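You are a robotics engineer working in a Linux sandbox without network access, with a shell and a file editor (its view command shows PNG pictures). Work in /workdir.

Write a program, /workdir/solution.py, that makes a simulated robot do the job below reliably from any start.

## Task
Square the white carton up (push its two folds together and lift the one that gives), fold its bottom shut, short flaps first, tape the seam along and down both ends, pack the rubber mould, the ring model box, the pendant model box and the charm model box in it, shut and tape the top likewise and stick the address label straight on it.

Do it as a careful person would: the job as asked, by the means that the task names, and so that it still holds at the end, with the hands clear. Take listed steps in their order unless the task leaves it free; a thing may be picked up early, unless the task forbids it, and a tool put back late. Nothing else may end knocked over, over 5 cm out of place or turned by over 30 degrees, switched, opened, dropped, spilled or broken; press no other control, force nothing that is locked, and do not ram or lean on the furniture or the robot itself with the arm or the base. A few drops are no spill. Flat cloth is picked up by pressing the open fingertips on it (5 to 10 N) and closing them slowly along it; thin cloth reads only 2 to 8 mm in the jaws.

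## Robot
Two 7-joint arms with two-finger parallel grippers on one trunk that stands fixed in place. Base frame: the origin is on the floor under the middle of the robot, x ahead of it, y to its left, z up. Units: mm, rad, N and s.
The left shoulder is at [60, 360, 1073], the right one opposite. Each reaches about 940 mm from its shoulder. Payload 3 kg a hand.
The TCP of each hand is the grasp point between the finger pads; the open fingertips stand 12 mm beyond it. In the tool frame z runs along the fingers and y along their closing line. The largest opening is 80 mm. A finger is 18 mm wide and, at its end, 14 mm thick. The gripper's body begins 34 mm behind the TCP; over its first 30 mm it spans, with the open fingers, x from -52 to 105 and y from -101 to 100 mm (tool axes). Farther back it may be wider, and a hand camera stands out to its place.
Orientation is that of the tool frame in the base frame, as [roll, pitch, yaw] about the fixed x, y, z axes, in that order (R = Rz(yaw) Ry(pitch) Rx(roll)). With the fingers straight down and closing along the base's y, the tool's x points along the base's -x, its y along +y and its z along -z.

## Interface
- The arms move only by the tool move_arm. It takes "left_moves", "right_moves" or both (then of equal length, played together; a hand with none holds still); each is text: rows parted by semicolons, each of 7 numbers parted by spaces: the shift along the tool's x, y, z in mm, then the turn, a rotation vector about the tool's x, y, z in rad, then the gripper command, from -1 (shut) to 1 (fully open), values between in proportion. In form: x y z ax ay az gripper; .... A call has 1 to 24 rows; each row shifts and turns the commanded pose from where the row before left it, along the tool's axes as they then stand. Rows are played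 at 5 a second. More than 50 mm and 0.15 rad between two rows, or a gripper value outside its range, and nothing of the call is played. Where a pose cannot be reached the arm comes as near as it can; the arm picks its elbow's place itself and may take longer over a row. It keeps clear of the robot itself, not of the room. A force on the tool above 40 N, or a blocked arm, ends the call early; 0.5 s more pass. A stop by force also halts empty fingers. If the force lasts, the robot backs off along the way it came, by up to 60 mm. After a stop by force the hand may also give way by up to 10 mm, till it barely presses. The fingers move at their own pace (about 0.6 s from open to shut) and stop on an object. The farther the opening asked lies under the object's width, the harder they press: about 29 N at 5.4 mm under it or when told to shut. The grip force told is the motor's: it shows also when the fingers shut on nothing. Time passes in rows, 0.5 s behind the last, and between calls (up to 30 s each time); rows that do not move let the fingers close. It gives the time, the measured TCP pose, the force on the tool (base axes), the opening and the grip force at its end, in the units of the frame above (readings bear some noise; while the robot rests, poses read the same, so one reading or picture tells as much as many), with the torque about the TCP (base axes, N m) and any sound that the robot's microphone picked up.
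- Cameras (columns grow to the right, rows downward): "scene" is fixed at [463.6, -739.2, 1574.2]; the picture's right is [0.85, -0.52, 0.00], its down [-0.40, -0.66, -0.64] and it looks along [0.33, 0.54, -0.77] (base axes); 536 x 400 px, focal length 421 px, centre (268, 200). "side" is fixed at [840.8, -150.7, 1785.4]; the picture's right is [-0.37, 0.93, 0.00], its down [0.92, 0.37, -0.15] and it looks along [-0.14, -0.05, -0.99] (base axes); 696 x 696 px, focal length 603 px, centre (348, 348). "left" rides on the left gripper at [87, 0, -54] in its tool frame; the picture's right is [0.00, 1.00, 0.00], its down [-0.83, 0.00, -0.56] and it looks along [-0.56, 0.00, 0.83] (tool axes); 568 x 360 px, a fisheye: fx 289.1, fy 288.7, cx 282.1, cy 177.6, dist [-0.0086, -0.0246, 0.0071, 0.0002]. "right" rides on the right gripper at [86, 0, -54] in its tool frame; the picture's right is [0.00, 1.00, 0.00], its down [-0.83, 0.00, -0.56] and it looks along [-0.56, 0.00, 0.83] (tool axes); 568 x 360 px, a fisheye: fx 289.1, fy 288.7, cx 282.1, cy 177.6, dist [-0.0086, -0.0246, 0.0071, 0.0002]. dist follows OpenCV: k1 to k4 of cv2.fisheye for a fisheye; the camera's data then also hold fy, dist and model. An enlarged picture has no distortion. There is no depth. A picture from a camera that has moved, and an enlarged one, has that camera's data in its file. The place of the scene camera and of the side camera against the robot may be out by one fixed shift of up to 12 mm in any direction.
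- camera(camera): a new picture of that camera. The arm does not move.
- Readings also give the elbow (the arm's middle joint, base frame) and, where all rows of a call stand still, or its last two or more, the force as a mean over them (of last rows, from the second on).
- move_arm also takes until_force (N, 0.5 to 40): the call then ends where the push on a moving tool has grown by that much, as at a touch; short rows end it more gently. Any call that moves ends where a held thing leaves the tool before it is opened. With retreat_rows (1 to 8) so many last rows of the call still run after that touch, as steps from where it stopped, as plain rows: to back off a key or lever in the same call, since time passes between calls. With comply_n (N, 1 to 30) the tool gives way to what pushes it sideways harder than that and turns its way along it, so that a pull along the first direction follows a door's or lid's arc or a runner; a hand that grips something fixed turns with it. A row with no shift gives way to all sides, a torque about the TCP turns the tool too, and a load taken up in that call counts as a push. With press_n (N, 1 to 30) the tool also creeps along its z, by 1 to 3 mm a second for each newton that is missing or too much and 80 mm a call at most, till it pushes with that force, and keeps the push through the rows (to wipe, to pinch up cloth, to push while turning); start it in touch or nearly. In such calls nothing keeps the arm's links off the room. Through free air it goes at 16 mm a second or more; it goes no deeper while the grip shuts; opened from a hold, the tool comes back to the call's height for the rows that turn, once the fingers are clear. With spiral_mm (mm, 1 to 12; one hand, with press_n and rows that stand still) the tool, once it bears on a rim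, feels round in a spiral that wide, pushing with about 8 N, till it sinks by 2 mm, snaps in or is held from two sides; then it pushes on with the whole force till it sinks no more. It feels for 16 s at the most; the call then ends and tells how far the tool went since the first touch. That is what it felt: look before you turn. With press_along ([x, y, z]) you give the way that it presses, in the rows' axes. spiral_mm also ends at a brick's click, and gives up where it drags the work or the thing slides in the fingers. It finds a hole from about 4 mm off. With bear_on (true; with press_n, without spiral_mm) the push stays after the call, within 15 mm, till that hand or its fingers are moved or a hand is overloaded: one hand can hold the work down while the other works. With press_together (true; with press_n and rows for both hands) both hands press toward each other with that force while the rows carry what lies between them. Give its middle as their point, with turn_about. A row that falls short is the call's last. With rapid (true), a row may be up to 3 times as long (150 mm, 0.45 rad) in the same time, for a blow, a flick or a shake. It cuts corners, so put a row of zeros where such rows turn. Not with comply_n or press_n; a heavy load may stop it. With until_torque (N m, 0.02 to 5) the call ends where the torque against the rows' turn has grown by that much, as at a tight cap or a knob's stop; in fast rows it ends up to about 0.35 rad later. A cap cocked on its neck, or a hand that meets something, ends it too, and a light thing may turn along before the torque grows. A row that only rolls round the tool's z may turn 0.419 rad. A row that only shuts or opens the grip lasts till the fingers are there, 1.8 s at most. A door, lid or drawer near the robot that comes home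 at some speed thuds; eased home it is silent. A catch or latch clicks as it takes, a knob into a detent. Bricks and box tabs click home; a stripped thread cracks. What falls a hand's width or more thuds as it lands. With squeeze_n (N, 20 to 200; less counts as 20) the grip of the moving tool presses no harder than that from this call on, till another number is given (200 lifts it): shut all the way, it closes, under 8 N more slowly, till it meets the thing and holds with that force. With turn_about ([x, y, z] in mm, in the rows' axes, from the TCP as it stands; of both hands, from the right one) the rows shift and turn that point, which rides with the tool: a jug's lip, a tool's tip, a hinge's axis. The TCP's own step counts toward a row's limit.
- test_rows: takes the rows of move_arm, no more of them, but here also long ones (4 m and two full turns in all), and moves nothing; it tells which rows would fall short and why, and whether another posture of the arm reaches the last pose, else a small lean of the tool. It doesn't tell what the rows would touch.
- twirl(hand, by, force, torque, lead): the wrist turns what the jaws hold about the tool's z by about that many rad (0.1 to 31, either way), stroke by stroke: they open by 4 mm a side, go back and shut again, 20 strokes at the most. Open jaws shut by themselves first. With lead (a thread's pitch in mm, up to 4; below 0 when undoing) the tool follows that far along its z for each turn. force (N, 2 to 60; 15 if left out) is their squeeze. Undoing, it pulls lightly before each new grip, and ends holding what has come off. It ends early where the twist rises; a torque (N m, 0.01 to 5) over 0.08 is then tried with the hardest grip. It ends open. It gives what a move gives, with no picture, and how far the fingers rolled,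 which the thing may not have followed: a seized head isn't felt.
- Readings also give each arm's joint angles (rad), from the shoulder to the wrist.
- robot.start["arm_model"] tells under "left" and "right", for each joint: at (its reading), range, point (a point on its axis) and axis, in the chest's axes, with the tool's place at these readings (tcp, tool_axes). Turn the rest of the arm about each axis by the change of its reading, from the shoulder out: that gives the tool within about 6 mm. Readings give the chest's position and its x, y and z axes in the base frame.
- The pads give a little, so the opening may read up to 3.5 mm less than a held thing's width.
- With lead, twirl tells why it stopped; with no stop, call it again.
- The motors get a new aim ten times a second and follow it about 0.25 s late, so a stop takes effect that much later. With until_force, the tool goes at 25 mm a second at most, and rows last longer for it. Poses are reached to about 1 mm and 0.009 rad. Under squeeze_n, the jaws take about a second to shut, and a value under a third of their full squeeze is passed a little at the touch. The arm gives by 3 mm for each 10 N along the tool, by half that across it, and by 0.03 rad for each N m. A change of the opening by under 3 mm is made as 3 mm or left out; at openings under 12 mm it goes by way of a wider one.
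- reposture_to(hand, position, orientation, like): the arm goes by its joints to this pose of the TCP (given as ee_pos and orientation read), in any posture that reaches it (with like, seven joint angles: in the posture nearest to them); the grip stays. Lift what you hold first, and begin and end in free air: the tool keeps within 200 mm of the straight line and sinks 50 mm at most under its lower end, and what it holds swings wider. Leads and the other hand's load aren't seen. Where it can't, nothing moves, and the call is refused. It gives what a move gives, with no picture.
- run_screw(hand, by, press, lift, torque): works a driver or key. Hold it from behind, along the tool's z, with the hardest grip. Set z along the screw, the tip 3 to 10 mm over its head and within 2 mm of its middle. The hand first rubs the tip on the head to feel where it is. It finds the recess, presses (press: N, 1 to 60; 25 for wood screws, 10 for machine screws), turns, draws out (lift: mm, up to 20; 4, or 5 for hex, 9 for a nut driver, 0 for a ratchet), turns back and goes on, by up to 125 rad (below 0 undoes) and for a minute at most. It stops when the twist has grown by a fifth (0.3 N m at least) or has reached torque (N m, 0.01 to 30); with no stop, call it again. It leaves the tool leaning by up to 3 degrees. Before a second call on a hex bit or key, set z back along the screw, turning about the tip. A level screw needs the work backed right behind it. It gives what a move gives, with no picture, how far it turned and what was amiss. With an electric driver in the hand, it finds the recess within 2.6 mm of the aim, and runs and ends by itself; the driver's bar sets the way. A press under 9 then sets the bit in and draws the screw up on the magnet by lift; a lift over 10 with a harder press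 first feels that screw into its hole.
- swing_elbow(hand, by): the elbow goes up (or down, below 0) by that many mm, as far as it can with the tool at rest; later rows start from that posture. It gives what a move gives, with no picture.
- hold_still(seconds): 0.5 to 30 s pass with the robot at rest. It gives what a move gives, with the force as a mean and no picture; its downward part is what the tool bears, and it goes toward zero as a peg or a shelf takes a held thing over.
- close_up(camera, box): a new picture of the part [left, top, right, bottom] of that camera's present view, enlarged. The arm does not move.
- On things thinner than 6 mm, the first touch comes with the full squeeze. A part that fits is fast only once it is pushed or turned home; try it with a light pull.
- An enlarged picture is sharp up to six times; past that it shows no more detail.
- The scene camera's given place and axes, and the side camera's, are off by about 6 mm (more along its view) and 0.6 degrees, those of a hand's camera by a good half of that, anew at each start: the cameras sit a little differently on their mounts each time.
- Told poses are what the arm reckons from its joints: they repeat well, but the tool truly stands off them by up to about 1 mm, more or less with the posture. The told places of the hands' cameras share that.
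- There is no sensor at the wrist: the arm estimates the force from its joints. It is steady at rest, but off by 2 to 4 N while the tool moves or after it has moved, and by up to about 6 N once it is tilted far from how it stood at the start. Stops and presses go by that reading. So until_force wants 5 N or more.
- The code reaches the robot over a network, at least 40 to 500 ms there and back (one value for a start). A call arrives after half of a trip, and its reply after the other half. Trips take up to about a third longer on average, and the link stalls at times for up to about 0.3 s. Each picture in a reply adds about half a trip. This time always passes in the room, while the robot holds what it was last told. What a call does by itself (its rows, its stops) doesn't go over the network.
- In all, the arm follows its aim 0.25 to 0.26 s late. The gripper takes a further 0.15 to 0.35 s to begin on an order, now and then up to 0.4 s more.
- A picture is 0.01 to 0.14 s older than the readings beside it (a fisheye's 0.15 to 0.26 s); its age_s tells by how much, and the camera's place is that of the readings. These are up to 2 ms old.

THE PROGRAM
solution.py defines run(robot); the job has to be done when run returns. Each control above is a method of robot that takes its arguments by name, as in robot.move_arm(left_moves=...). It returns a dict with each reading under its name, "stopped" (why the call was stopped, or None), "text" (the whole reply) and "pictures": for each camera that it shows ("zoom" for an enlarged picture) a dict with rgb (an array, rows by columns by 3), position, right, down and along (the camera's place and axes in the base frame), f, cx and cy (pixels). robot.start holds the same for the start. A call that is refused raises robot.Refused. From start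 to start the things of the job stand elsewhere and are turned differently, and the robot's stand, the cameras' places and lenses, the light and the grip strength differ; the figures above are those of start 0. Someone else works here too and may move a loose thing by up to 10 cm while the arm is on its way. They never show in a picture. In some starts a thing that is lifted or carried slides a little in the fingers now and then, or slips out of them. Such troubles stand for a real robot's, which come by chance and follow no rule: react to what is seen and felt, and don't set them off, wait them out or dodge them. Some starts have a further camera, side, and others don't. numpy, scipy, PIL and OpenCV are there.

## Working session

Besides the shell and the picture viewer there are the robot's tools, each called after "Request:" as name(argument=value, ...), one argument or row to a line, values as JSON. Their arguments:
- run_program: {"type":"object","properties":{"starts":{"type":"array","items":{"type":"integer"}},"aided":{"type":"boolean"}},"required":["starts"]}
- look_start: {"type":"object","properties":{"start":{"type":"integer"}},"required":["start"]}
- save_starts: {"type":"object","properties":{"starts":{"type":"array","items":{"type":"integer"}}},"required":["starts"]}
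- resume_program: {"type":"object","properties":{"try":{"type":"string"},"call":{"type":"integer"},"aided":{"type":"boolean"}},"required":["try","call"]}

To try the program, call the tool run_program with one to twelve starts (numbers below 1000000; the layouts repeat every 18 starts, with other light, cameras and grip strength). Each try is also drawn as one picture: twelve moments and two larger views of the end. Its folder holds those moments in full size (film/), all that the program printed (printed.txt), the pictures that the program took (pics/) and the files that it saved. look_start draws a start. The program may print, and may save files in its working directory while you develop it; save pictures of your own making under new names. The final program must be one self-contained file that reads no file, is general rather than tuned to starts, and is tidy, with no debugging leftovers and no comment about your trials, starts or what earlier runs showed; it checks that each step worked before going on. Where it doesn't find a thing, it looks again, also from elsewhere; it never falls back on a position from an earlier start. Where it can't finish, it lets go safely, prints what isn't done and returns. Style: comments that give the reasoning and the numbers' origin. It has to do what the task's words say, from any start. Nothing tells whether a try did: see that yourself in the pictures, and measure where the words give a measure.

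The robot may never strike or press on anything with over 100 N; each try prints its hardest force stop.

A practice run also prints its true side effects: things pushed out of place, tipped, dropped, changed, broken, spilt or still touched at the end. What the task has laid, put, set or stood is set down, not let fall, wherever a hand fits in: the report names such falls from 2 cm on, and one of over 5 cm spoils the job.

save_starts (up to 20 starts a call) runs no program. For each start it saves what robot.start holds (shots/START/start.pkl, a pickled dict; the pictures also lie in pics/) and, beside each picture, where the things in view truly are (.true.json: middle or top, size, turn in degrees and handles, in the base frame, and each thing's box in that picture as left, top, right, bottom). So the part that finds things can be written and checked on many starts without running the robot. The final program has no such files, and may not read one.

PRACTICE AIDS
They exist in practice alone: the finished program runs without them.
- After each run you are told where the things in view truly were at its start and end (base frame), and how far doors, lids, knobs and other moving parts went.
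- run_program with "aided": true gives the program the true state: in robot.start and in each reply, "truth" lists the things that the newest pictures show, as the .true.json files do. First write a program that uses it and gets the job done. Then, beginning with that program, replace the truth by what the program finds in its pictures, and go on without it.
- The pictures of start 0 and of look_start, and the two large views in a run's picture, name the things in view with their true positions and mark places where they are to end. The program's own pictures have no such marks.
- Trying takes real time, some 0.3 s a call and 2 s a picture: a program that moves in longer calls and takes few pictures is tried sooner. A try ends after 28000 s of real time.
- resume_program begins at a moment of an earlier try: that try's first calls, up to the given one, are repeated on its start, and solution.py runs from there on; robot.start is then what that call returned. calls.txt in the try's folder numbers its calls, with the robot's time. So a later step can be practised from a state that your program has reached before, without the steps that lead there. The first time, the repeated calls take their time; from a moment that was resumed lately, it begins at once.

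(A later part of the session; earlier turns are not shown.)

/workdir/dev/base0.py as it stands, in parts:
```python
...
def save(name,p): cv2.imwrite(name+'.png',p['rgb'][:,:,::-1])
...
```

```bash
cd /workdir && cat src/d_paths.py
```

```text
# ---------------------------------------------------------------- hand paths
# Each is given in the frame of the thing worked on, so that the same path serves to choose
# a place for the work and to do it. The squared carton's frame lies amid its walls, x along
# its length (away from the robot), y to the left, z up.

LENGTH, WIDTH, BOARD, FLAP = 210, 150, 3.5, 76      # inside; the wall creases are inside, too
LONG_CREASE, SHORT_CREASE = 48, 44.5                # the flaps' creases, from the walls' middle
RIM = LONG_CREASE + FLAP                            # the edge of an upright long flap
LID = LONG_CREASE + BOARD / 2                       # the outside of a shut end
OUTER = vec(LENGTH / 2 + BOARD, WIDTH / 2 + BOARD)  # the outside of the walls
FLAT = LENGTH + WIDTH + 1                           # fold to fold, as delivered
FOLDED = 30                                         # a flap that rests farther in has been folded
TIP = 12                                            # fingertips beyond the TCP
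SIDE = {"left": 1, "right": -1}


def fingertips(point, toward, tilt):
    """A leaning hand whose lowest fingertip edge (the tips are 18 wide) is at a height."""
    return Pose(point + 9 * abs(sin(tilt)) * Z, lean(toward, tilt)).back(TIP)


def before(grasp):
    """Short of a grasp, where the hand's camera sees the whole thing; a raised camera needs less distance."""
    return grasp + (45 - 95 * max(grasp.R[2, 0], 0)) * grasp.R[:, 0] * (1, 1, 0) + 100 * Z


def dragging(height):
    """Ways to bear on the middle of the flat or shut carton. Only upright pads grip card."""
    return [fingertips(height * Z, toward, 0) for toward in (Y, X, -Y, -X)]


def pinching(upper):
    """Ways to take the open carton by a long flap that is still upright, 15 mm below its edge."""
    return [Pose(vec(0, (2 - k) * (OUTER[1] - BOARD / 2), LONG_CREASE)
                 + (FLAP - 15) * vec(0, (k - 2) * sin(upper[k]), cos(upper[k])), lean(toward, 0))
            for toward in (X, -X) for k in (3, 1) if upper[k] < FOLDED]


SLIDE = 80      # the carton slides along as it opens, which leaves both hands room at its ends
OPENING = (0, 2, 8, 8.3, 8.6, 9, 10, 12, 14, 16, 20, *range(24, 91, 6))


def squaring(hand, angle):
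    """A hand on its fold of the carton opened by an angle (frame: under the flat carton's middle).

    The right fingers lean, so that the fold rides on them and can turn. The squeeze of
    10 mm (20 N) makes the carton open rather than lift, and is eased once it has. From
    54 degrees on the wall bears on the block on the left hand's back instead; that hand
    rises a little faster than the wall, which would else wedge under it.
    """
    squeeze = np.interp(angle, [0, 2, 8, 9, 16, 40, 66, 90], [0, 3, 3, 10, 10, 3, 5, 3]) * X
    fold = (np.interp(angle, [20, 72], [0, SLIDE]) - FLAT / 2) * X
    wall = X * cos(angle) + Z * sin(angle)
    proud = BOARD * sin(angle) * X
    if hand == "right":
        foot = vec(LENGTH + 7, 0, np.interp(angle, [0, 2, 20, 60], [15, 10, 10, 13]))
        return Pose(fold + foot + WIDTH * wall + proud - squeeze, lean(-X, -15))
    R = lean(X, np.clip((angle - 50) / 4, 0, 10))
    if angle < 54:
        return Pose(fold + vec(-9, 0, np.interp(angle, [36, 42, 48], [15, 16, 20])) + squeeze, R)
    return Pose(fold + 8 * Z + 66 * wall - proud + squeeze - R @ vec(-46, 0, -38), R)


def beside_fold(hand, height):
    return squaring(hand, 0) + vec(-12 * SIDE[hand], 0, height)


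LYING = Pose(vec(SLIDE + (LENGTH - FLAT) / 2, 0, OUTER[1]), turn(X, 90))    # where squaring leaves it


def locking():
    """The left hand folds in the near short flap of the lying carton.

    The hand is nearly level, with the upper long flap between palm and camera, and turns
    toward the opening so that the palm stays off the wall's edge. The push of 4 N could swing
    the light carton round, so the fingertip also drags it down onto the bench.
    """
    path = []
    for angle in range(-20, 111, 10):
        R = turn(X, -90) @ lean(-turn(Z, np.clip(angle / 2, 15, 47)) @ X, -82)
        corner = vec(-OUTER[0], 25 - angle / 10, SHORT_CREASE) + 48 * vec(sin(angle), 0, cos(angle))
        path.append(Pose(corner - R @ vec(0, -14, TIP), R))
    return [path[0].back(15) + 170 * Y, path[0].back(15)] + path


def rolled(carton, axis, angle, shape):
    """A carton's pose turned about a level axis through it, and resting on the bench again."""
    turned = Pose(carton.p, turn(axis, angle) @ carton.R)
    return turned + ((carton @ shape)[..., 2].min() - (turned @ shape)[..., 2].min()) * Z


def rolling(hand, carton, axis, angle, shape, grasp):
    """One of two level hands that take the carton between them and roll its top away.

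    axis points to the left hand, grasp is that hand's point on the carton. The cameras start
    underneath, as only then the wrists have half a turn to go. The hands rock on their
    fingertips by 6 degrees to keep camera and wrist off the bench. 4.5 mm of squeeze a
    side make 9 N. Gives approach, carry and retreat.
    """
    inward, point = -SIDE[hand] * axis, carton.R @ grasp
    point = point - (point @ axis) * (axis + inward)
    grip = carton.inverse() @ Pose(carton.p + point, axes(inward, np.cross(Z, inward)))

    def hold(roll, lift, gap):
        rocked = grip @ Pose(0 * Z, turn(Y, 6 * cos(roll)))
        return (rolled(carton, axis, roll, shape) @ rocked).back(TIP) + (lift * Z - gap * inward)

    return ([hold(0, 130, 45), hold(0, 0, 25), hold(0, 0, -4.5)],
            [hold(roll, 14, -4.5) for roll in range(0, angle + 1, 10)] + [hold(angle, 1, -4.5)],
            [hold(angle, 1, 25), hold(angle, 130, 45)])


def creasing(end, start=0):
    """The right hand folds a short flap (end: 1 far, -1 near) in from some angle to past level.

    Pushed on its face, a flap would slide the light carton away; so the pads bear on its
    edge and drag that round. The right long flap stands between palm and camera, and the
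    camera's stalk over it limits the depth.
    """
    def at(angle, above):
        crease = vec(end * (OUTER[0] - BOARD / 2), -32, SHORT_CREASE)
        return fingertips(crease + FLAP * vec(-end * sin(angle), 0, cos(angle)) + above * Z, Y, -8)

    arc = [at(a, np.interp(a, [0, 50], [-6, -2])) for a in np.linspace(start, 103, 24)]
    return [at(start, 125 - FLAP * cos(start)), at(start, 8)] + arc + [at(90, 125)]


def spreading(hand):
    """A hand hooks its fingers over the long flap on its side and bends it out; it stays at about 6 degrees."""
    inward = -SIDE[hand] * Y
    R = lean(inward, 45)
    return [Pose((FLAP * sin(angle) - WIDTH / 2) * inward + (LONG_CREASE + FLAP * cos(angle) + above) * Z
                 - R @ vec(9, 0, -2), R)
            for angle, above in ((-30, 100), (11, 30), (11, 0), (0, 0), (-11, 0), (-22, 0))]


def holding_short_flaps(gap=0):
    """The open right hand keeps both short flaps down, leaving the left long flap room.

    It comes down astride the gap between their edges, and follows the higher edge inward.
    """
    return [fingertips(vec(x * gap, y, SHORT_CREASE + z), Y, -8)
            for x, y, z in ((0, -32, 190), (1, -32, 95), (1, -34, 48), (-1.5, -38, 20), (-2, -42, -14))]


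def folding(hand, start=0):
    """A hand drags the edge of the long flap on its side round by the ends of its pads.

    It presses by 7 mm, which makes 12 N. The left hand leans far, to leave the right one room;
    it nudges the carton by 5 mm, so that the edge is sure to lie amid its pads. Once the flap
    lies flat against the fingertips, their lower rim takes over. Gives approach, both halves
    of the fold, and the way back as the flap springs up.
    """
    inward, (tilt, nudge) = -SIDE[hand] * Y, (45, 5) if hand == "left" else (20, 1)

    def flap(angle):
        return Z * cos(angle) + inward * sin(angle)

    def at(angle, beyond, short=0):
        crease = LONG_CREASE * Z + (nudge - short - OUTER[1] + BOARD / 2) * inward
        rolled_on = np.interp(angle, [45, 90], [0, 1]) * Z - 9 * (flap(max(angle, 90 - tilt)) - flap(90 - tilt))
        return Pose(crease + (FLAP + 1 + beyond) * flap(angle) + rolled_on, lean(inward, tilt)).back(TIP + 1)

    return ([at(-30, 125), at(start, 40, 20), at(start, 0, 4 * nudge), at(start, 0)],
            [at(a, -7) for a in np.linspace(start, 40, 10)], [at(a, -7) for a in range(45, 96, 5)],
            [at(a, -7) for a in range(90, 39, -10)] + [at(30, 45), at(-30, 125)])


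def holding_long_flaps():
    """The left hand keeps both long flaps down at the near end, a pad on each."""
    return [fingertips(vec(-60, 0, LID + z), X, 12) for z in (115, 70, -6)]


def steadying():
    """The left hand gives way to the tape gun, then bears on the lid beside the seam."""
    return [fingertips(vec(-70, 0, LID + 70), X, 18), fingertips(vec(-60, 170, LID + 80), turn(Z, -40) @ X, 30)] + [
        fingertips(vec(-20, y, LID + z), -Y, 30) for y, z in ((130, 70), (55, 30), (55, 3))]


# The tape gun's frame lies at its roller, x from handle to nose, y toward the blade.
# The hand takes the handle as near the roller as it goes. A weak grip would let the nose sink,
# so the hand leans till its camera lies over the handle's end and stops that.
GUN_GRIP = Pose(vec(-184, 33, -3), lean(X, 14))
ROLLER = 12


def gun_at(x, z, swing, twist=0):
    """The hand with the roller over the seam, the nose down, then swung toward the near end.

    A twist turns the hand on by itself, which presses the roller that way as a spring would.
    """
    nose = -Z * cos(swing) - X * sin(swing)
    hand = Pose(vec(x, 0, LID + z), np.column_stack([nose, np.cross(-Y, nose), -Y])) @ GUN_GRIP
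    return Pose(hand.p, turn(Y, twist) @ hand.R)


def taping(onward):
    """The gun's way in parts: to the far wall, up it, onto the lid, along the seam in two
    stretches, round the near corner, down the near wall, the cut, and away.

    On the far wall the gun pries weak jaws apart, and only a growing twist keeps up the 4 N
    that the tape needs. At the corners the roller eases off, lest it catch on the edges. For
    the cut the gun swings back on its roller till the blade meets the wall. The hand comes back
    by 540 mm in all, nearly its whole reach, so between the stretches the carton may slide onward.
    """
    wall = OUTER[0] + ROLLER
    return [[gun_at(*k) + (i > 3) * onward * X for k in part] for i, part in enumerate((
        ((wall + 20, 105, 10), (wall + 20, 30, 10), (wall + 12, -60, 10)),
        ((wall, -60, 10, 4), (wall, -6, 10, 13)),
        ((wall, -5, 10), (wall - 2, 12, 16), (105, 20, 24), (100, 10, 24), (88, 9, 20)),
        ((40, 9, 15),),
        ((40, 9, 15), (-20, 9, 0), (-100, 9, -15)),
        ((-108, 10, -18), (-117, 8, -42), (-wall, 0, -62), (-wall - 1, -10, -70)),
        ((5 - wall, -58, -70),),
        [(deeper - wall, -58, swing) for deeper, swing in ((4, -45), (4, -41), (4, -38), (4, -35), (2, -33))],
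        ((-wall - 25, -58, -35), (-wall - 25, 70, -20))))]


def tipping():
    """The hand takes a gun that stands on edge by the top of its roll, and tips it past its balance at 28 degrees."""
    return [Pose(29 * Y, turn(X, -angle)) @ Pose(vec(117, -29, 100), lean(X, 0)) for angle in range(0, 46, 5)]


# The hand fits into the carton only at its middle, palm along it, and leaning so far that the
# camera tucks in under the wrist. Then it is 146 mm wide, with the TCP 21 mm from a long wall.
# Any deeper than DEEPEST the wrist would wedge against the other long flap.
STOOP, INSET, DEEPEST = 32, 21, -4
FLOOR = BOARD / 2 - LONG_CREASE


def holds(size, to_pack):
    """The ways to take one of the goods, the roomiest for the jaws first.

    To pack it, the leaning hand takes it by its very top, so that it will clear the wall by
    5 mm. The flat mould is held so that it dips, as it would else not reach the floor.
    Just to move it, the hand may turn a little from what is near, and lean till camera or block
    nears the bench. A thing on edge is best taken leaning so far that the hand can lay it flat.
    """
    ways = [(toward, abs(size @ toward) / 2) for toward in (X, -X, Y, -Y)]
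    if to_pack:
        dip = 16 if size[2] < 25 else 2
        inset = INSET - 5 - size[2] * sin(dip)
        return [Pose((half - inset) * toward + (size + 3) * Z, lean(toward, STOOP - dip)) for toward, half in ways]
    righting = [Pose((4 - half) * toward + (size - 12) * Z, lean(toward, 35)) for toward, half in ways[2:]]
    return (righting if on_edge(size) else []) + [
        Pose(k * (half - 12) * toward + (size - 5 + abs(tilt) / 10) * Z, lean(turn(Z, askew) @ toward, tilt))
        for pair, askew in ((ways[:2], 0), (ways[2:], 0), (ways[:2], 15), (ways[:2], -15))
        for tilt in (0, -15, 15, -30, 25, -42) for k in (0, -1, 1) for toward, half in pair]


def on_edge(size):
    return size[2] > size[1]


def laid_flat(size, grasp):
    """A grasp on a thing on edge, in the frame of that thing as it will lie with the hand's side up."""
    up = -np.sign(grasp.R[1, 2]) * Y
    return Pose((size[2] * Z - size[1] * up) / 2, axes(up, X if size[2] > size[0] else Z)).inverse() @ grasp


def packing(side, height, aside=0):
    """The hand goes down along a long wall (1: left, -1: right) to a height over the floor.

    It sidesteps, so that load, camera and block each pass the flaps' edges with room to spare.
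    For the block it also stoops 6 degrees more, which makes it 7 mm narrower.
    """
    way = ((-7, 90, 0), (-7, 45, 0), (-7, 17, 0), (5, 11, 0), (5, -2, 0), (-4, -45, 6), (-4, -71, 6),
           (-3, -85, 0), (-3, max(FLOOR + height, DEEPEST) - RIM, 0))
    return [Pose(vec(0, side * (WIDTH / 2 - INSET + y + aside), RIM + z), lean(side * Y, STOOP + more))
            for y, z, more in way]


def holding_label(slope, above, ahead=0):
    """The left hand with the label's free end (label's frame; x away from that end).

    The first 38 mm stay straight in the jaws, sloping down to where the label bends.
    """
    R = axes(X * cos(slope) - Z * sin(slope), X * sin(slope) + Z * cos(slope))
    return Pose(vec(ahead - 19, 0, above), R).back(31)


def peeling():
    """The left hand goes round the label's free end and lifts it off; any flatter, its wrist might not reach."""
    return [holding_label(42, *k) for k in ((0, -25), (0, 0), (40, 0), (150, -30))]


def labelling():
    """The label's drooping end lands first and stays put while the rest comes down on the lid.
    Gives that way, and the way on which the jaws then slip off the glue."""
    return [[holding_label(*k) for k in part] for part in (
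        ((30, 140, 15), (30, 70, 15), (30, 50, 15), (33, 35, 6), (38, 20, 0), (45, 4, -3)),
        ((45, 9, -18), (45, 11, -40)))]


def dabbing(x, tilt=0):
    """The right hand comes down onto the label; leaning, it leaves the left one room."""
    return [fingertips(vec(x + (z - 4) * sin(tilt), 0, z), -X, tilt) for z in (90, 4)]
```

```bash
cd /workdir && ls runs/107_start104/pics | grep png | sort -n | awk -F_ '$1>560' | tr '\n' ' ' | cut -c1-3500
```

```text
563_right.png 573_right.png 588_right.png 595_right.png 605_right.png 628_right.png 633_right.png 645_right.png 649_right.png 655_left.png 659_right.png 665_left.png 669_left.png 673_left.png 678_left.png 682_left.png 686_left.png 698_left.png 701_left.png 714_left.png 717_left.png 729_left.png 740_right.png 751_right.png 763_right.png 775_right.png 796_right.png 804_right.png 808_right.png 814_left.png 817_left.png 820_left.png 824_left.png 837_left.png 840_left.png 852_left.png 855_left.png 867_left.png 871_left.png 883_left.png 892_right.png 902_right.png 915_right.png 927_right.png 947_right.png 955_right.png 959_right.png 966_left.png 970_left.png 973_left.png 977_left.png 989_left.png 992_left.png 1004_left.png 1007_left.png 1020_left.png 1029_right.png 1039_right.png 1051_right.png 1063_right.png 1087_right.png 1091_right.png 1097_left.png 1102_right.png 1108_left.png 1111_left.png 1115_left.png 1118_left.png 1124_right.png 1133_right.png 1140_left.png 1152_left.png 1155_left.png 1167_left.png 1170_left.png 1182_left.png 1194_right.png 1205_right.png 1217_right.png 1229_right.png 1252_right.png 1259_right.png 1263_right.png 1269_left.png 1272_left.png 1275_left.png 1279_left.png 1291_left.png 1294_left.png 1306_left.png 1309_left.png 1322_left.png 1331_right.png 1342_right.png 1354_right.png 1366_right.png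 1388_right.png 1395_right.png 1399_right.png 1405_left.png 1408_left.png 1411_left.png 1418_right.png 1426_right.png 1433_left.png 1445_left.png 1448_left.png 1461_left.png 1464_left.png 1476_left.png 1486_right.png 1497_right.png 1509_right.png 1521_right.png 1540_right.png 
```

```bash
cd /workdir && cat src/e_eyes.py
```

```text
# ---------------------------------------------------------------- finding things

class Thing:
    """What to look for: the colour and shape of a telling part, and the room the whole takes up."""

    def __init__(self, colour, shape, bulk=None, detail=None):
        self.colour, self.shape, self.bulk = colour, shape, shape if bulk is None else bulk
        self.detail, self.size = detail, np.ptp(shape, (0, 1))

    def locate(self, guess, pictures, rise):
        if self.detail is None:
            return locate(self.shape, guess, pictures, self.colour, rise=rise)
        return locate(np.vstack([self.shape, self.detail]), guess, pictures, None, rise=rise)


GOODS = {"rubber mould": Thing("green", brick(66, 48, 21)),
         "ring model box": Thing("red", brick(52, 52, 36)),
         "pendant model box": Thing("blue", brick(70, 48, 30)),
         "charm model box": Thing("amber", brick(60, 45, 30))}
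CORE = spot(121, 26.5, 55)      # of the gun's roll
# The flat carton lies on its left part only. The gun is known by its handle (x toward its
# roll), the feeder by the label on it (x away from the label's free end).
THINGS = {"carton": Thing("white", boxes((-178, 30, -122, 122, 6, 7), (-80, 178, -123, 123, 11, 12),
                                          (-180, 180, -47, 47, 6, 8))),
          "gun": Thing("red", boxes((-64, 64, -10.5, 10.5, 14, 44)),
                       boxes((-66, 70, -12, 12, 0, 46), (66, 178, -30, 82, 0, 59), (150, 242, -48, 25, 0, 59)),
                       CORE @ disc(35.7)),
          "feeder": Thing("white", boxes((-57, 57, -38, 38, 74.5, 75)),
                          boxes((-33, 86, -61, 61, 0, 76), (-57, -33, -38, 38, 70, 76))),
          **GOODS}
# How things may come to rest after a fall: the goods on any face, the gun also on its edge.
RESTS = {name: [Thing(thing.colour, brick(*np.delete(thing.size, up), thing.size[up])) for up in (2, 0, 1)]
         for name, thing in GOODS.items()}
EDGEWAYS = Pose(vec(0, 29, 18), turn(Y, -6.5) @ turn(X, 90))
RESTS["gun"] = [THINGS["gun"], Thing("red", EDGEWAYS @ (brick(128, 21, 32) + 13 * Z), EDGEWAYS @ THINGS["gun"].bulk)]
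LEAFLET = Pose(0 * Z, turn(Y, 30)) @ boxes((0, 3, -210, 210, 0, 300))      # an A3 sheet, leaning back
CAMERA = vec(86.5, 0, -54)      # in the tool frame; it looks 34 degrees past the fingers' direction
# Camera x, y, heading and angle from the vertical. They cover the arms' common reach, and their
# headings differ widely so that they also show how the cameras are mounted.
SURVEY = {"left": ((430, 250, 0, 25), (460, -60, 60, 30), (480, 0, -15, 18), (600, 420, -80, 45)),
          "right": ((500, -240, 10, 22), (600, -200, -75, 35), (430, -520, 0, 25), (600, -580, 80, 45))}


def viewpoint(place, yaw, angle):
    R = lean(turn(Z, yaw) @ X, angle - 34)
    return Pose(place - R @ CAMERA, R)


def carton_shape(lower, upper, skew=90):
    """The opened carton: how far in the flaps of each end are, and the angle between its walls.

    The flaps are listed as far, left, near, right. Shut ones join, as tape hides their seam.
    """
    parts = []
    sides = 2 * [(LENGTH / 2, WIDTH / 2, SHORT_CREASE), (WIDTH / 2, LENGTH / 2, LONG_CREASE)]
    for k, (out, half, height) in enumerate(sides):
        side = spot(0, 0, 0, 90 * k)
        parts.append(side @ boxes((out, out + BOARD, -half, half, -height, height)))
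        for end, angle in ((-1, lower[k]), (1, upper[k])):
            crease = side @ Pose(vec(out + BOARD / 2, 0, height), turn(Y, -angle))
            parts.append(crease @ brick(BOARD, 2 * half - 4, FLAP + (angle == 90)) * (1, 1, end))
    return np.vstack(parts) @ np.array([X, vec(cos(skew), sin(skew), 0), Z])


class Eyes:
    """The hand cameras and what they have found; keeps the rig's picture of the room up to date."""

    def __init__(self, rig):
        self.rig = rig
        self.mounts, self.bench_colour, self.places, self.heights = {}, {}, {}, {}
        self.things, self.rounds = dict(THINGS), dict.fromkeys(HANDS, 0)
        self.lifted = set()                             # the things that may have fallen over
        self.top = self.front = self.right = self.left = None
        self.lower = self.upper = self.skew = None      # of the carton, once it is opened

    def shoot(self, hand):
        rig = self.rig
        picture = Picture(rig.robot.camera(camera=hand)["pictures"][hand], hand)
        jaw = rig.opening(hand) / 2
        finger = boxes((-11, 11, jaw - 2, jaw + 19, -34, 13), (-14, 16, jaw - 3, jaw + 35, -34, -12),
                       (-30, 33, 0, 100, -45, -31))
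        picture.hide(rig.pose(hand) @ np.vstack([finger, finger * (1, -1, 1)]))
        if rig.load[hand] is not None:
            picture.hide(rig.pose(hand) @ (1.15 * rig.load[hand][None, :, :3]))
        picture.hide(np.array([ball[:3] + 0.9 * ball[3] * (2 * CORNERS - 1) @ picture.pose.R.T
                               for ball in rig.other_arm(hand)[0]
                               if (picture.pose.inverse() @ ball[:3])[2] > ball[3]]).reshape(-1, 8, 3))
        if self.mounts:
            picture.pose = picture.told @ self.mounts[hand]
            picture.sort_colours(self.bench_colour[hand])
        return picture

    def look(self, hand, target, yaw, distance=360, angle=35):
        """A picture of a point, from as near that heading as the arm comes with ease."""
        views = []
        for aside in (0, -20, 20, -45, 45, -75, 75):
            for slant in (angle, angle - 15, angle + 10):
                ray = turn(Z, yaw + aside) @ vec(sin(slant), 0, -cos(slant))
                # The fingers hide the far side of the picture, so the camera aims beyond the point.
                views.append([viewpoint(target - distance * ray, yaw + aside, slant + 8)])
        self.rig.travel(hand, *views)
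        return self.shoot(hand)

    def look_round(self, hand):
        """Pictures of that hand's half of the bench, from other places each time."""
        dx, dy, turned = ((0, 0, 0), (-30, 40, 10), (-30, -40, -10))[self.rounds[hand] % 3]
        self.rounds[hand] += 1
        self.rig.park(OTHER[hand])
        pictures = []
        for x, y, yaw, angle in SURVEY[hand]:
            self.rig.travel(hand, [viewpoint(vec(x + dx, y + dy, 1180), yaw + turned, angle)])
            pictures.append(self.shoot(hand))
        return pictures

    def survey(self):
        """Calibrates the cameras and finds the bench and all on it."""
        rig = self.rig
        lowest = min(rig.pose(hand).p[2] for hand in HANDS)
        rig.room["bench"] = boxes((200, 2000, -1500, 1500, 0, min(lowest, 980) - 40))
        pictures = self.look_round("left") + self.look_round("right")
        details = shared_details(pictures, lowest - 270)
        self.mounts, points = calibrate(pictures, *details)
        for hand in HANDS:
            pixels = np.vstack([p.rgb[p.seen > 0.99] for p in pictures if p.hand == hand]).astype(float)
            self.bench_colour[hand] = np.median(pixels[pixels[:, 0] > 1.4 * pixels[:, 2]], axis=0)
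        for picture in pictures:
            picture.pose = picture.told @ self.mounts[picture.hand]
            picture.sort_colours(self.bench_colour[picture.hand])
        # The lowest dense layer of details is the flat carton; each thing found then tells the height better.
        z = points[:, 2]
        self.top = z[np.mean(np.abs(z - z[:, None]) < 6, axis=1) > 0.08].min() - 5
        self.furnish(pictures, points, rise=8)
        seen = self.top - 1

        probes = [Pose(p, lean(X, 0)) for p in self.free_spots(vec(500, -400, 0), 50)]
        room = clearance(carried(*stacked(probes), OPEN_HAND), rig.obstacles("bench"))
        rig.travel("right", *[[probes[i] + 50 * Z, probes[i]] for i in np.flatnonzero(room > 20)[:30]])
        self.top = rig.touch("right", -75 * Z).p[2] - TIP - 0.5
        rig.shift("right", 120 * Z)
        self.mounts, points = calibrate(pictures, *details, rise=self.top - seen)
        for picture in pictures:
            picture.pose = picture.told @ self.mounts[picture.hand]
        self.furnish(pictures, points)

    def furnish(self, pictures, points, rise=0):
        cells = plan(self.top, 2)
        bench = shown(pictures, cells, "bench") > 0.5
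        self.front = cells[stretch(bench.sum(1), 0.3)[0], 0, 0]
        self.right, self.left = cells[0, stretch(bench.sum(0), 0.3), 1]
        # The benches on either side are not mapped; the arms keep above and off them.
        self.rig.room["bench"] = boxes((self.front, 2000, -1500, 1500, 0, self.top))
        self.rig.room["neighbours"] = boxes(*[
            (self.front + back, 2000, edge + side * aside, side * 1500, 0, self.top + height)
            for edge, side in ((self.left, 1), (self.right, -1))
            for back, aside, height in ((0, 30, 45), (300, 100, 280))])
        for name in THINGS:
            if not self.recognise(name, pictures, rise):
                raise Trouble("the %s was not found" % name)
            if rise:
                self.top = np.median(list(self.heights.values()))
        self.find_leaflet(pictures, points)

    def find_leaflet(self, pictures, points):
        """Its print gives many details in one leaning plane; its outline then gives its ends."""
        points = points[(points[:, 1] < self.left) & (points[:, 1] > self.right) & (points[:, 0] > self.front)]
        points = points[distances(points, self.rig.obstacles("leaflet")) > 15]
        votes = []
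        for yaw in range(-45, 46):
            local = spot(0, 0, self.top, yaw).inverse() @ points
            foot = local[:, 0] - local[:, 2] * sin(30) / cos(30)
            for x in foot[::len(foot) // 40 + 1]:
                along = local[np.abs(foot - x) < 4, 1]
                votes.append((len(along), x, np.percentile(along, [5, 95]).mean(), yaw))
        if votes:
            _, x, y, yaw = max(votes)
            guess = spot(0, 0, self.top, yaw) @ spot(x, y, 0)
            self.rig.room["leaflet"] = locate(LEAFLET, guess, pictures, "white", 40)[0] @ LEAFLET

    def recognise(self, name, pictures, rise=2):
        """Finds a thing in these pictures, where it was or else anywhere; gives its pose or None."""
        if name == "carton" and self.skew:
            return self.measure_carton(pictures)
        known, rig = self.things[name], self.rig

        def guesses():
            if name in self.places:
                yield known, spot(*self.places[name].p[:2], self.top, self.places[name].yaw)
            others = np.reshape(rig.obstacles(name, "bench", "neighbours"), (-1, 8, 3))
            rest = [picture.without(others) for picture in pictures]
            for thing in RESTS[name] if name in self.lifted else [known]:
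                for guess in search(thing.shape, rest, thing.colour, self.top, rig.obstacles(name)):
                    yield thing, self.facing(name, guess, pictures)
                    if name in GOODS:
                        yield thing, guess @ spot(0, 0, 0, 70)

        def fits():
            for thing, guess in guesses():
                pose, share = thing.locate(guess, pictures, rise)
                # The label's red band is too narrow to tell its ends apart before the fit.
                yield (thing, self.facing(name, pose, pictures) if name == "feeder" else pose), share

        found = best_fit(fits(), 0.6)
        if found:
            self.things[name], place = found
            self.heights[name] = place.p[2]
            # The cameras' places are least sure along their view, so that is the way to the bench.
            view = np.mean([unit(place.p - picture.pose.p) for picture in pictures], axis=0)
            return self.place(name, place + view * (self.top - place.p[2]) / view[2])

    def place(self, name, pose):
        opened = name == "carton" and self.skew
        bulk = carton_shape(self.lower, self.upper, self.skew) if opened else self.things[name].bulk
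        self.places[name], self.rig.room[name] = pose, pose @ bulk
        return pose

    def measure_carton(self, pictures):
        """Fits the opened carton's pose, skew and upper flaps, from where it was or near there."""
        was = self.places["carton"]

        def pose(numbers):
            return Pose(was.p + vec(*numbers[:2], 0), turn(Z, numbers[2]) @ was.R)

        def model(numbers):
            return pose(numbers) @ carton_shape(self.lower, numbers[4:], numbers[3])

        def fits():
            spread = vec(14, 14, 4, 6, *np.where(self.upper == 90, 0, 14))
            shifts = np.mgrid[-90:91:45, -90:91:45, -24:25:24].reshape(3, -1).T
            for shift in shifts[np.argsort(norm(shifts / spread[:3]))[:35]]:
                numbers, share = fit(model, vec(*shift, self.skew, *self.upper), spread, pictures)
                # One edge may pass for another, so a fit far from where it was has to be the better.
                yield numbers, share - 0.12 * (norm(numbers[:2]) > 25)

        numbers = best_fit(fits(), 0.65)
        if numbers is not None:
            self.skew, self.upper = numbers[3], numbers[4:]
            return self.place("carton", pose(numbers))

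    def flap(self, k, pictures):
        """The angle of an upper flap. A fit only tries angles near the expected one; this tries all."""
        def support(angle):
            upper = np.where(np.arange(4) == k, angle, self.upper)
            shape = self.places["carton"] @ carton_shape(self.lower, upper, self.skew)
            return sum((picture.edges(shape, None, 2)[2].max(1) - 0.6).sum() for picture in pictures)

        # A flap in view adds about 50 at its true angle.
        best = max(range(-8, 91, 4), key=support)
        if support(best) > support(self.upper[k]) + 25:
            self.expect(k, best)
        return self.upper[k]

    def expect(self, flaps, angles):
        """Takes it that some upper flaps now stand at such angles."""
        self.upper = self.upper.copy()
        self.upper[flaps] = angles
        self.place("carton", self.places["carton"])

    def taped(self, end, picture):
        """Whether tape runs along half the seam and some 45 mm down that end (1: far, -1: near).

        Tape has over three times as much red to its blue as the card beside it. On the lid the
        glare of a lamp may bleach half of it.
        """
        lid = np.linspace(vec(5 * end, 0, LID), vec(100 * end, 0, LID), 12)
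        wall = np.linspace(vec(OUTER[0] * end, 0, LID - 10), vec(OUTER[0] * end, 0, LID - 48), 12)
        points = np.vstack([lid, wall]) + vec(0, -45, 45)[:, None, None] * Y
        warmth = sample(picture.shade, picture.project(self.places["carton"] @ points)) @ vec(0, 1, -1) / 1.5
        on_lid, on_wall = (warmth[0] - warmth[1:].mean(0)).reshape(2, -1)
        return np.mean(on_lid > 0.2) > 0.4 and np.mean(on_wall > 0.35) > 0.8

    def sees_packed(self, name):
        """Looks down into the open carton for one of the goods; a quarter of its top will do."""
        carton = self.places["carton"]
        picture = self.look("right", carton.p, carton.yaw, 380, 5)
        inside = np.insert(np.dstack(np.mgrid[-100:101:2, -72:73:2]), 2, 0, axis=2)
        return 4 * shown([picture], carton @ inside, GOODS[name].colour).sum() > 650

    @staticmethod
    def facing(name, guess, pictures):
        """Settles which way round an oblong lies."""
        def evidence(pose):
            if name == "gun":
                return shown(pictures, pose @ boxes((100, 145, 5, 45, 50, 58)), "red", "amber").mean()
            if name == "feeder":
                return shown(pictures, pose @ boxes((-17, -10, -28, 28, 74, 75)), "red").mean()
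            return pose.R[:, 0] @ vec(0.3, -1, 0)

        return max(guess, guess @ spot(0, 0, 0, 180), key=evidence)

    def find(self, name, hand, pictures):
        """Like recognise, but looks again, and then from all round, if the thing isn't seen."""
        place = self.recognise(name, pictures) if pictures else None
        for yaw, angle in ((0, 25), (-90 * SIDE[hand], 15)):
            if not place and name in self.places:
                place = self.recognise(name, [self.look(hand, self.places[name].p, yaw, 420, angle)])
        for each in (hand, OTHER[hand]):
            place = place or self.recognise(name, self.look_round(each))
        if not place:
            raise Trouble("the %s was not found" % name)
        return place

    def find_face(self, name, hand):
        """On which face one of the goods has come to rest; from one side, two of them may look alike."""
        place = self.places[name]
        pictures = [self.look(hand, place.p, yaw, 320, angle) for yaw, angle in ((0, 5), (-60, 35))]
        self.things[name], pose, _ = max(((thing, *thing.locate(place @ spot(0, 0, 0, yaw), pictures, 2))
                                          for thing in RESTS[name] for yaw in (0, 90)), key=lambda each: each[2])
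        self.place(name, spot(*pose.p[:2], self.top, pose.yaw))
        self.lifted.discard(name)

    def free_spots(self, near, margin, swept=()):
        """Points well within the bench's edges with so much room round them, the nearest first."""
        points = plan(self.top, 16).reshape(-1, 3)
        x, y = points.T[:2]
        points = points[np.min([x - self.front, y - self.right, self.left - y], axis=0) > min(margin, 55)]
        room = distances(points, self.rig.obstacles("bench"))
        for ball in swept:
            if ball[2] - ball[3] < self.top + 50:
                room = np.minimum(room, norm(points[:, :2] - ball[:2]) - ball[3])
        return sorted(points[room > margin], key=lambda p: norm((p - near)[:2]))
```

```bash
cd /workdir && python3 -c "
from PIL import Image, ImageDraw
ns=[563,573,588,595,605,628,633,645,649,740,751,763]
W,H=568,360
m=Image.new('RGB',(W*3,H*4))
for i,n in enumerate(ns):
    im=Image.open('runs/107_start104/pics/%03d_right.png'%n).convert('RGB')
    ImageDraw.Draw(im).text((5,5),str(n),fill=(255,255,0))
    m.paste(im,(W*(i%3),H*(i//3)))
m.save('tmp/m.png')"
```

```text
(no output)
```

View /workdir/tmp/m.png

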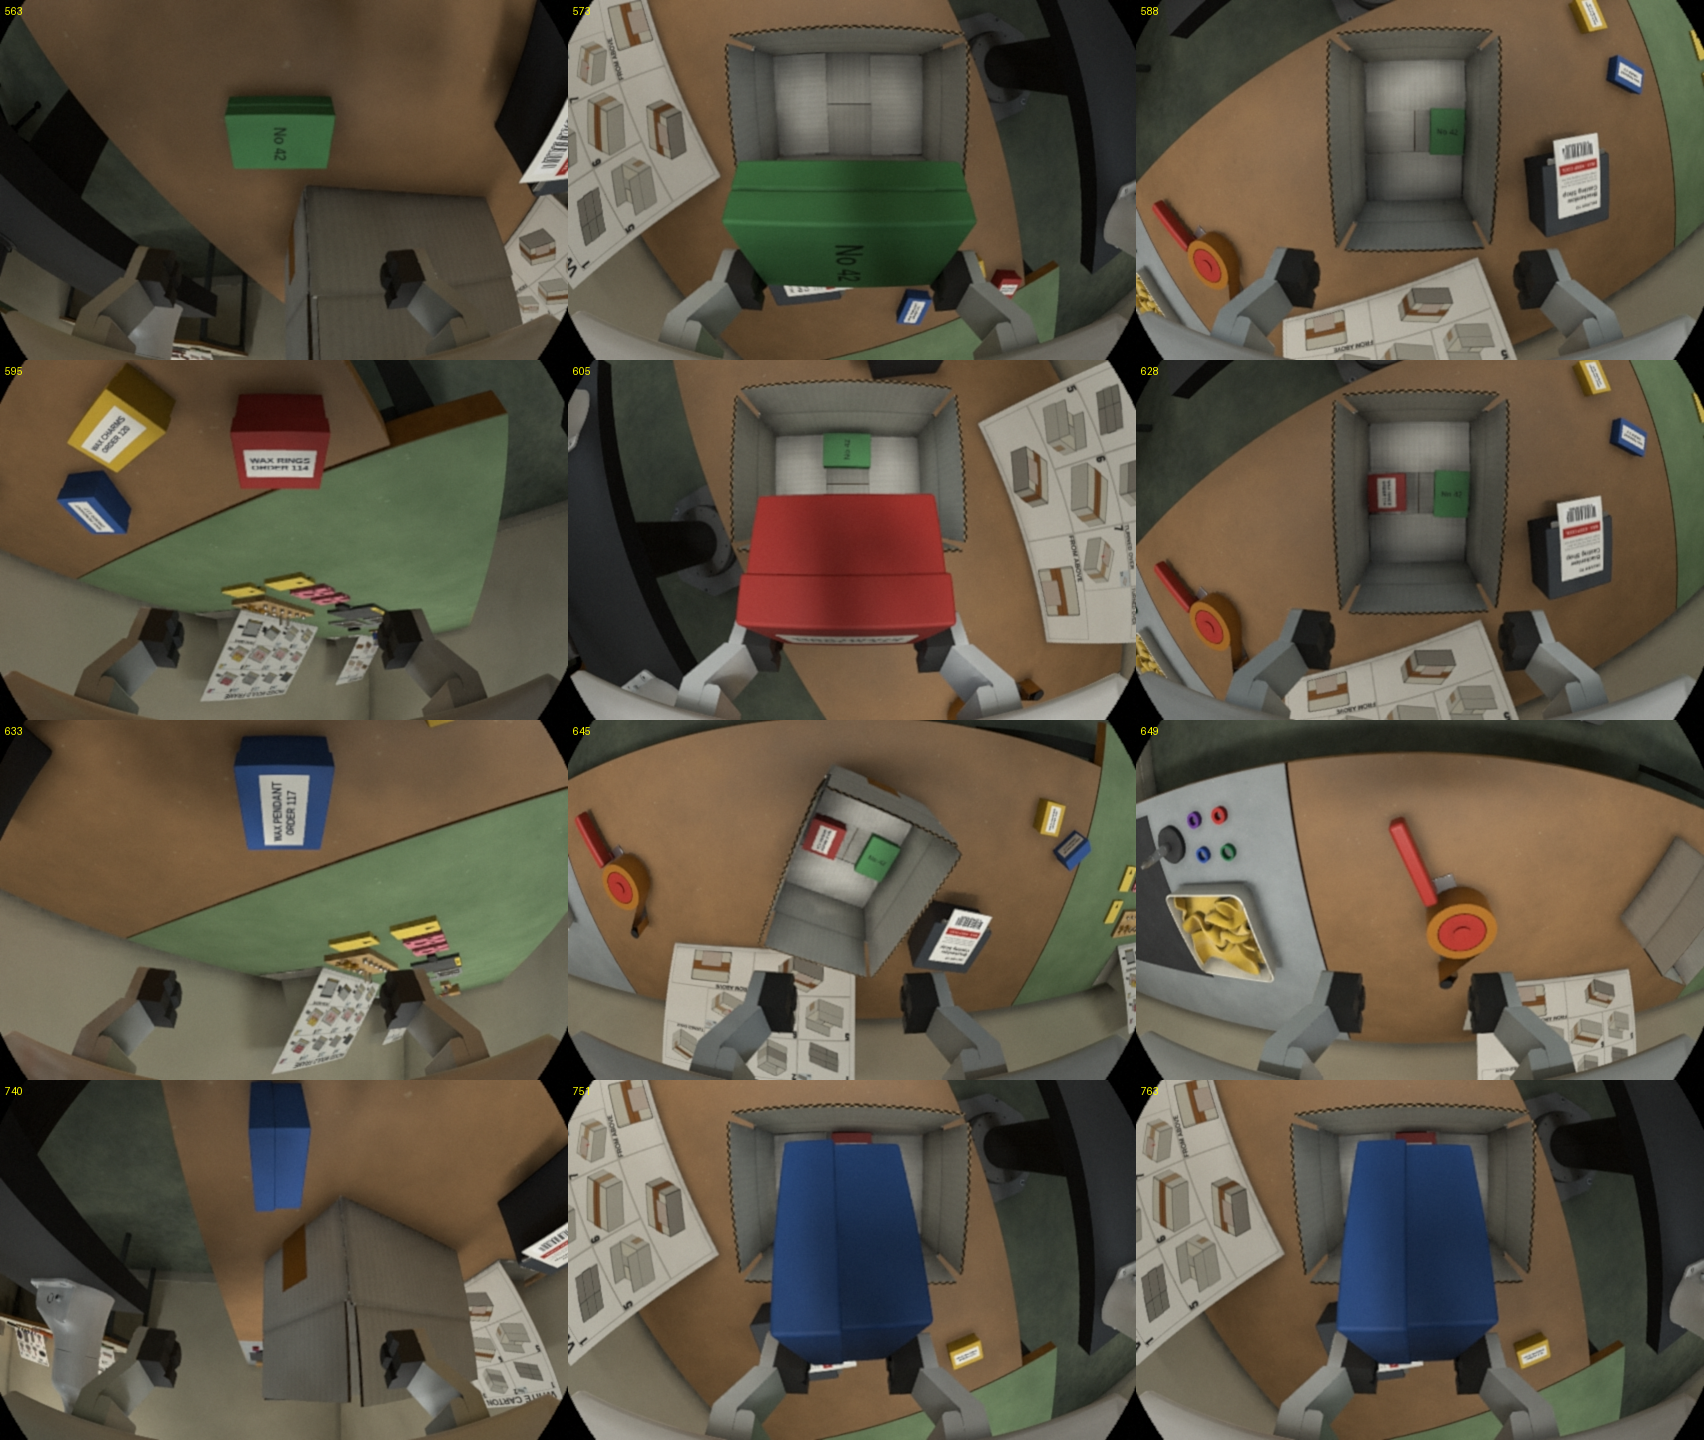

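```bash
cd /workdir && cat > dev/pm.py <<'E'
import sys,glob
from PIL import Image, ImageDraw
run=sys.argv[1]; ns=[int(a) for a in sys.argv[2:]]
W,H=568,360
m=Image.new('RGB',(W*3,H*((len(ns)+2)//3)))
for i,n in enumerate(ns):
    f=glob.glob('runs/%s/pics/%03d_*.png'%(run,n))[0]
    im=Image.open(f).convert('RGB')
    ImageDraw.Draw(im).text((5,5),f.split('/')[-1],fill=(255,255,0))
    m.paste(im,(W*(i%3),H*(i//3)))
m.save('tmp/m.png')
E
python3 dev/pm.py 107_start104 665 669 686 698 701 714 717 729 840
```

```text
(no output)
```

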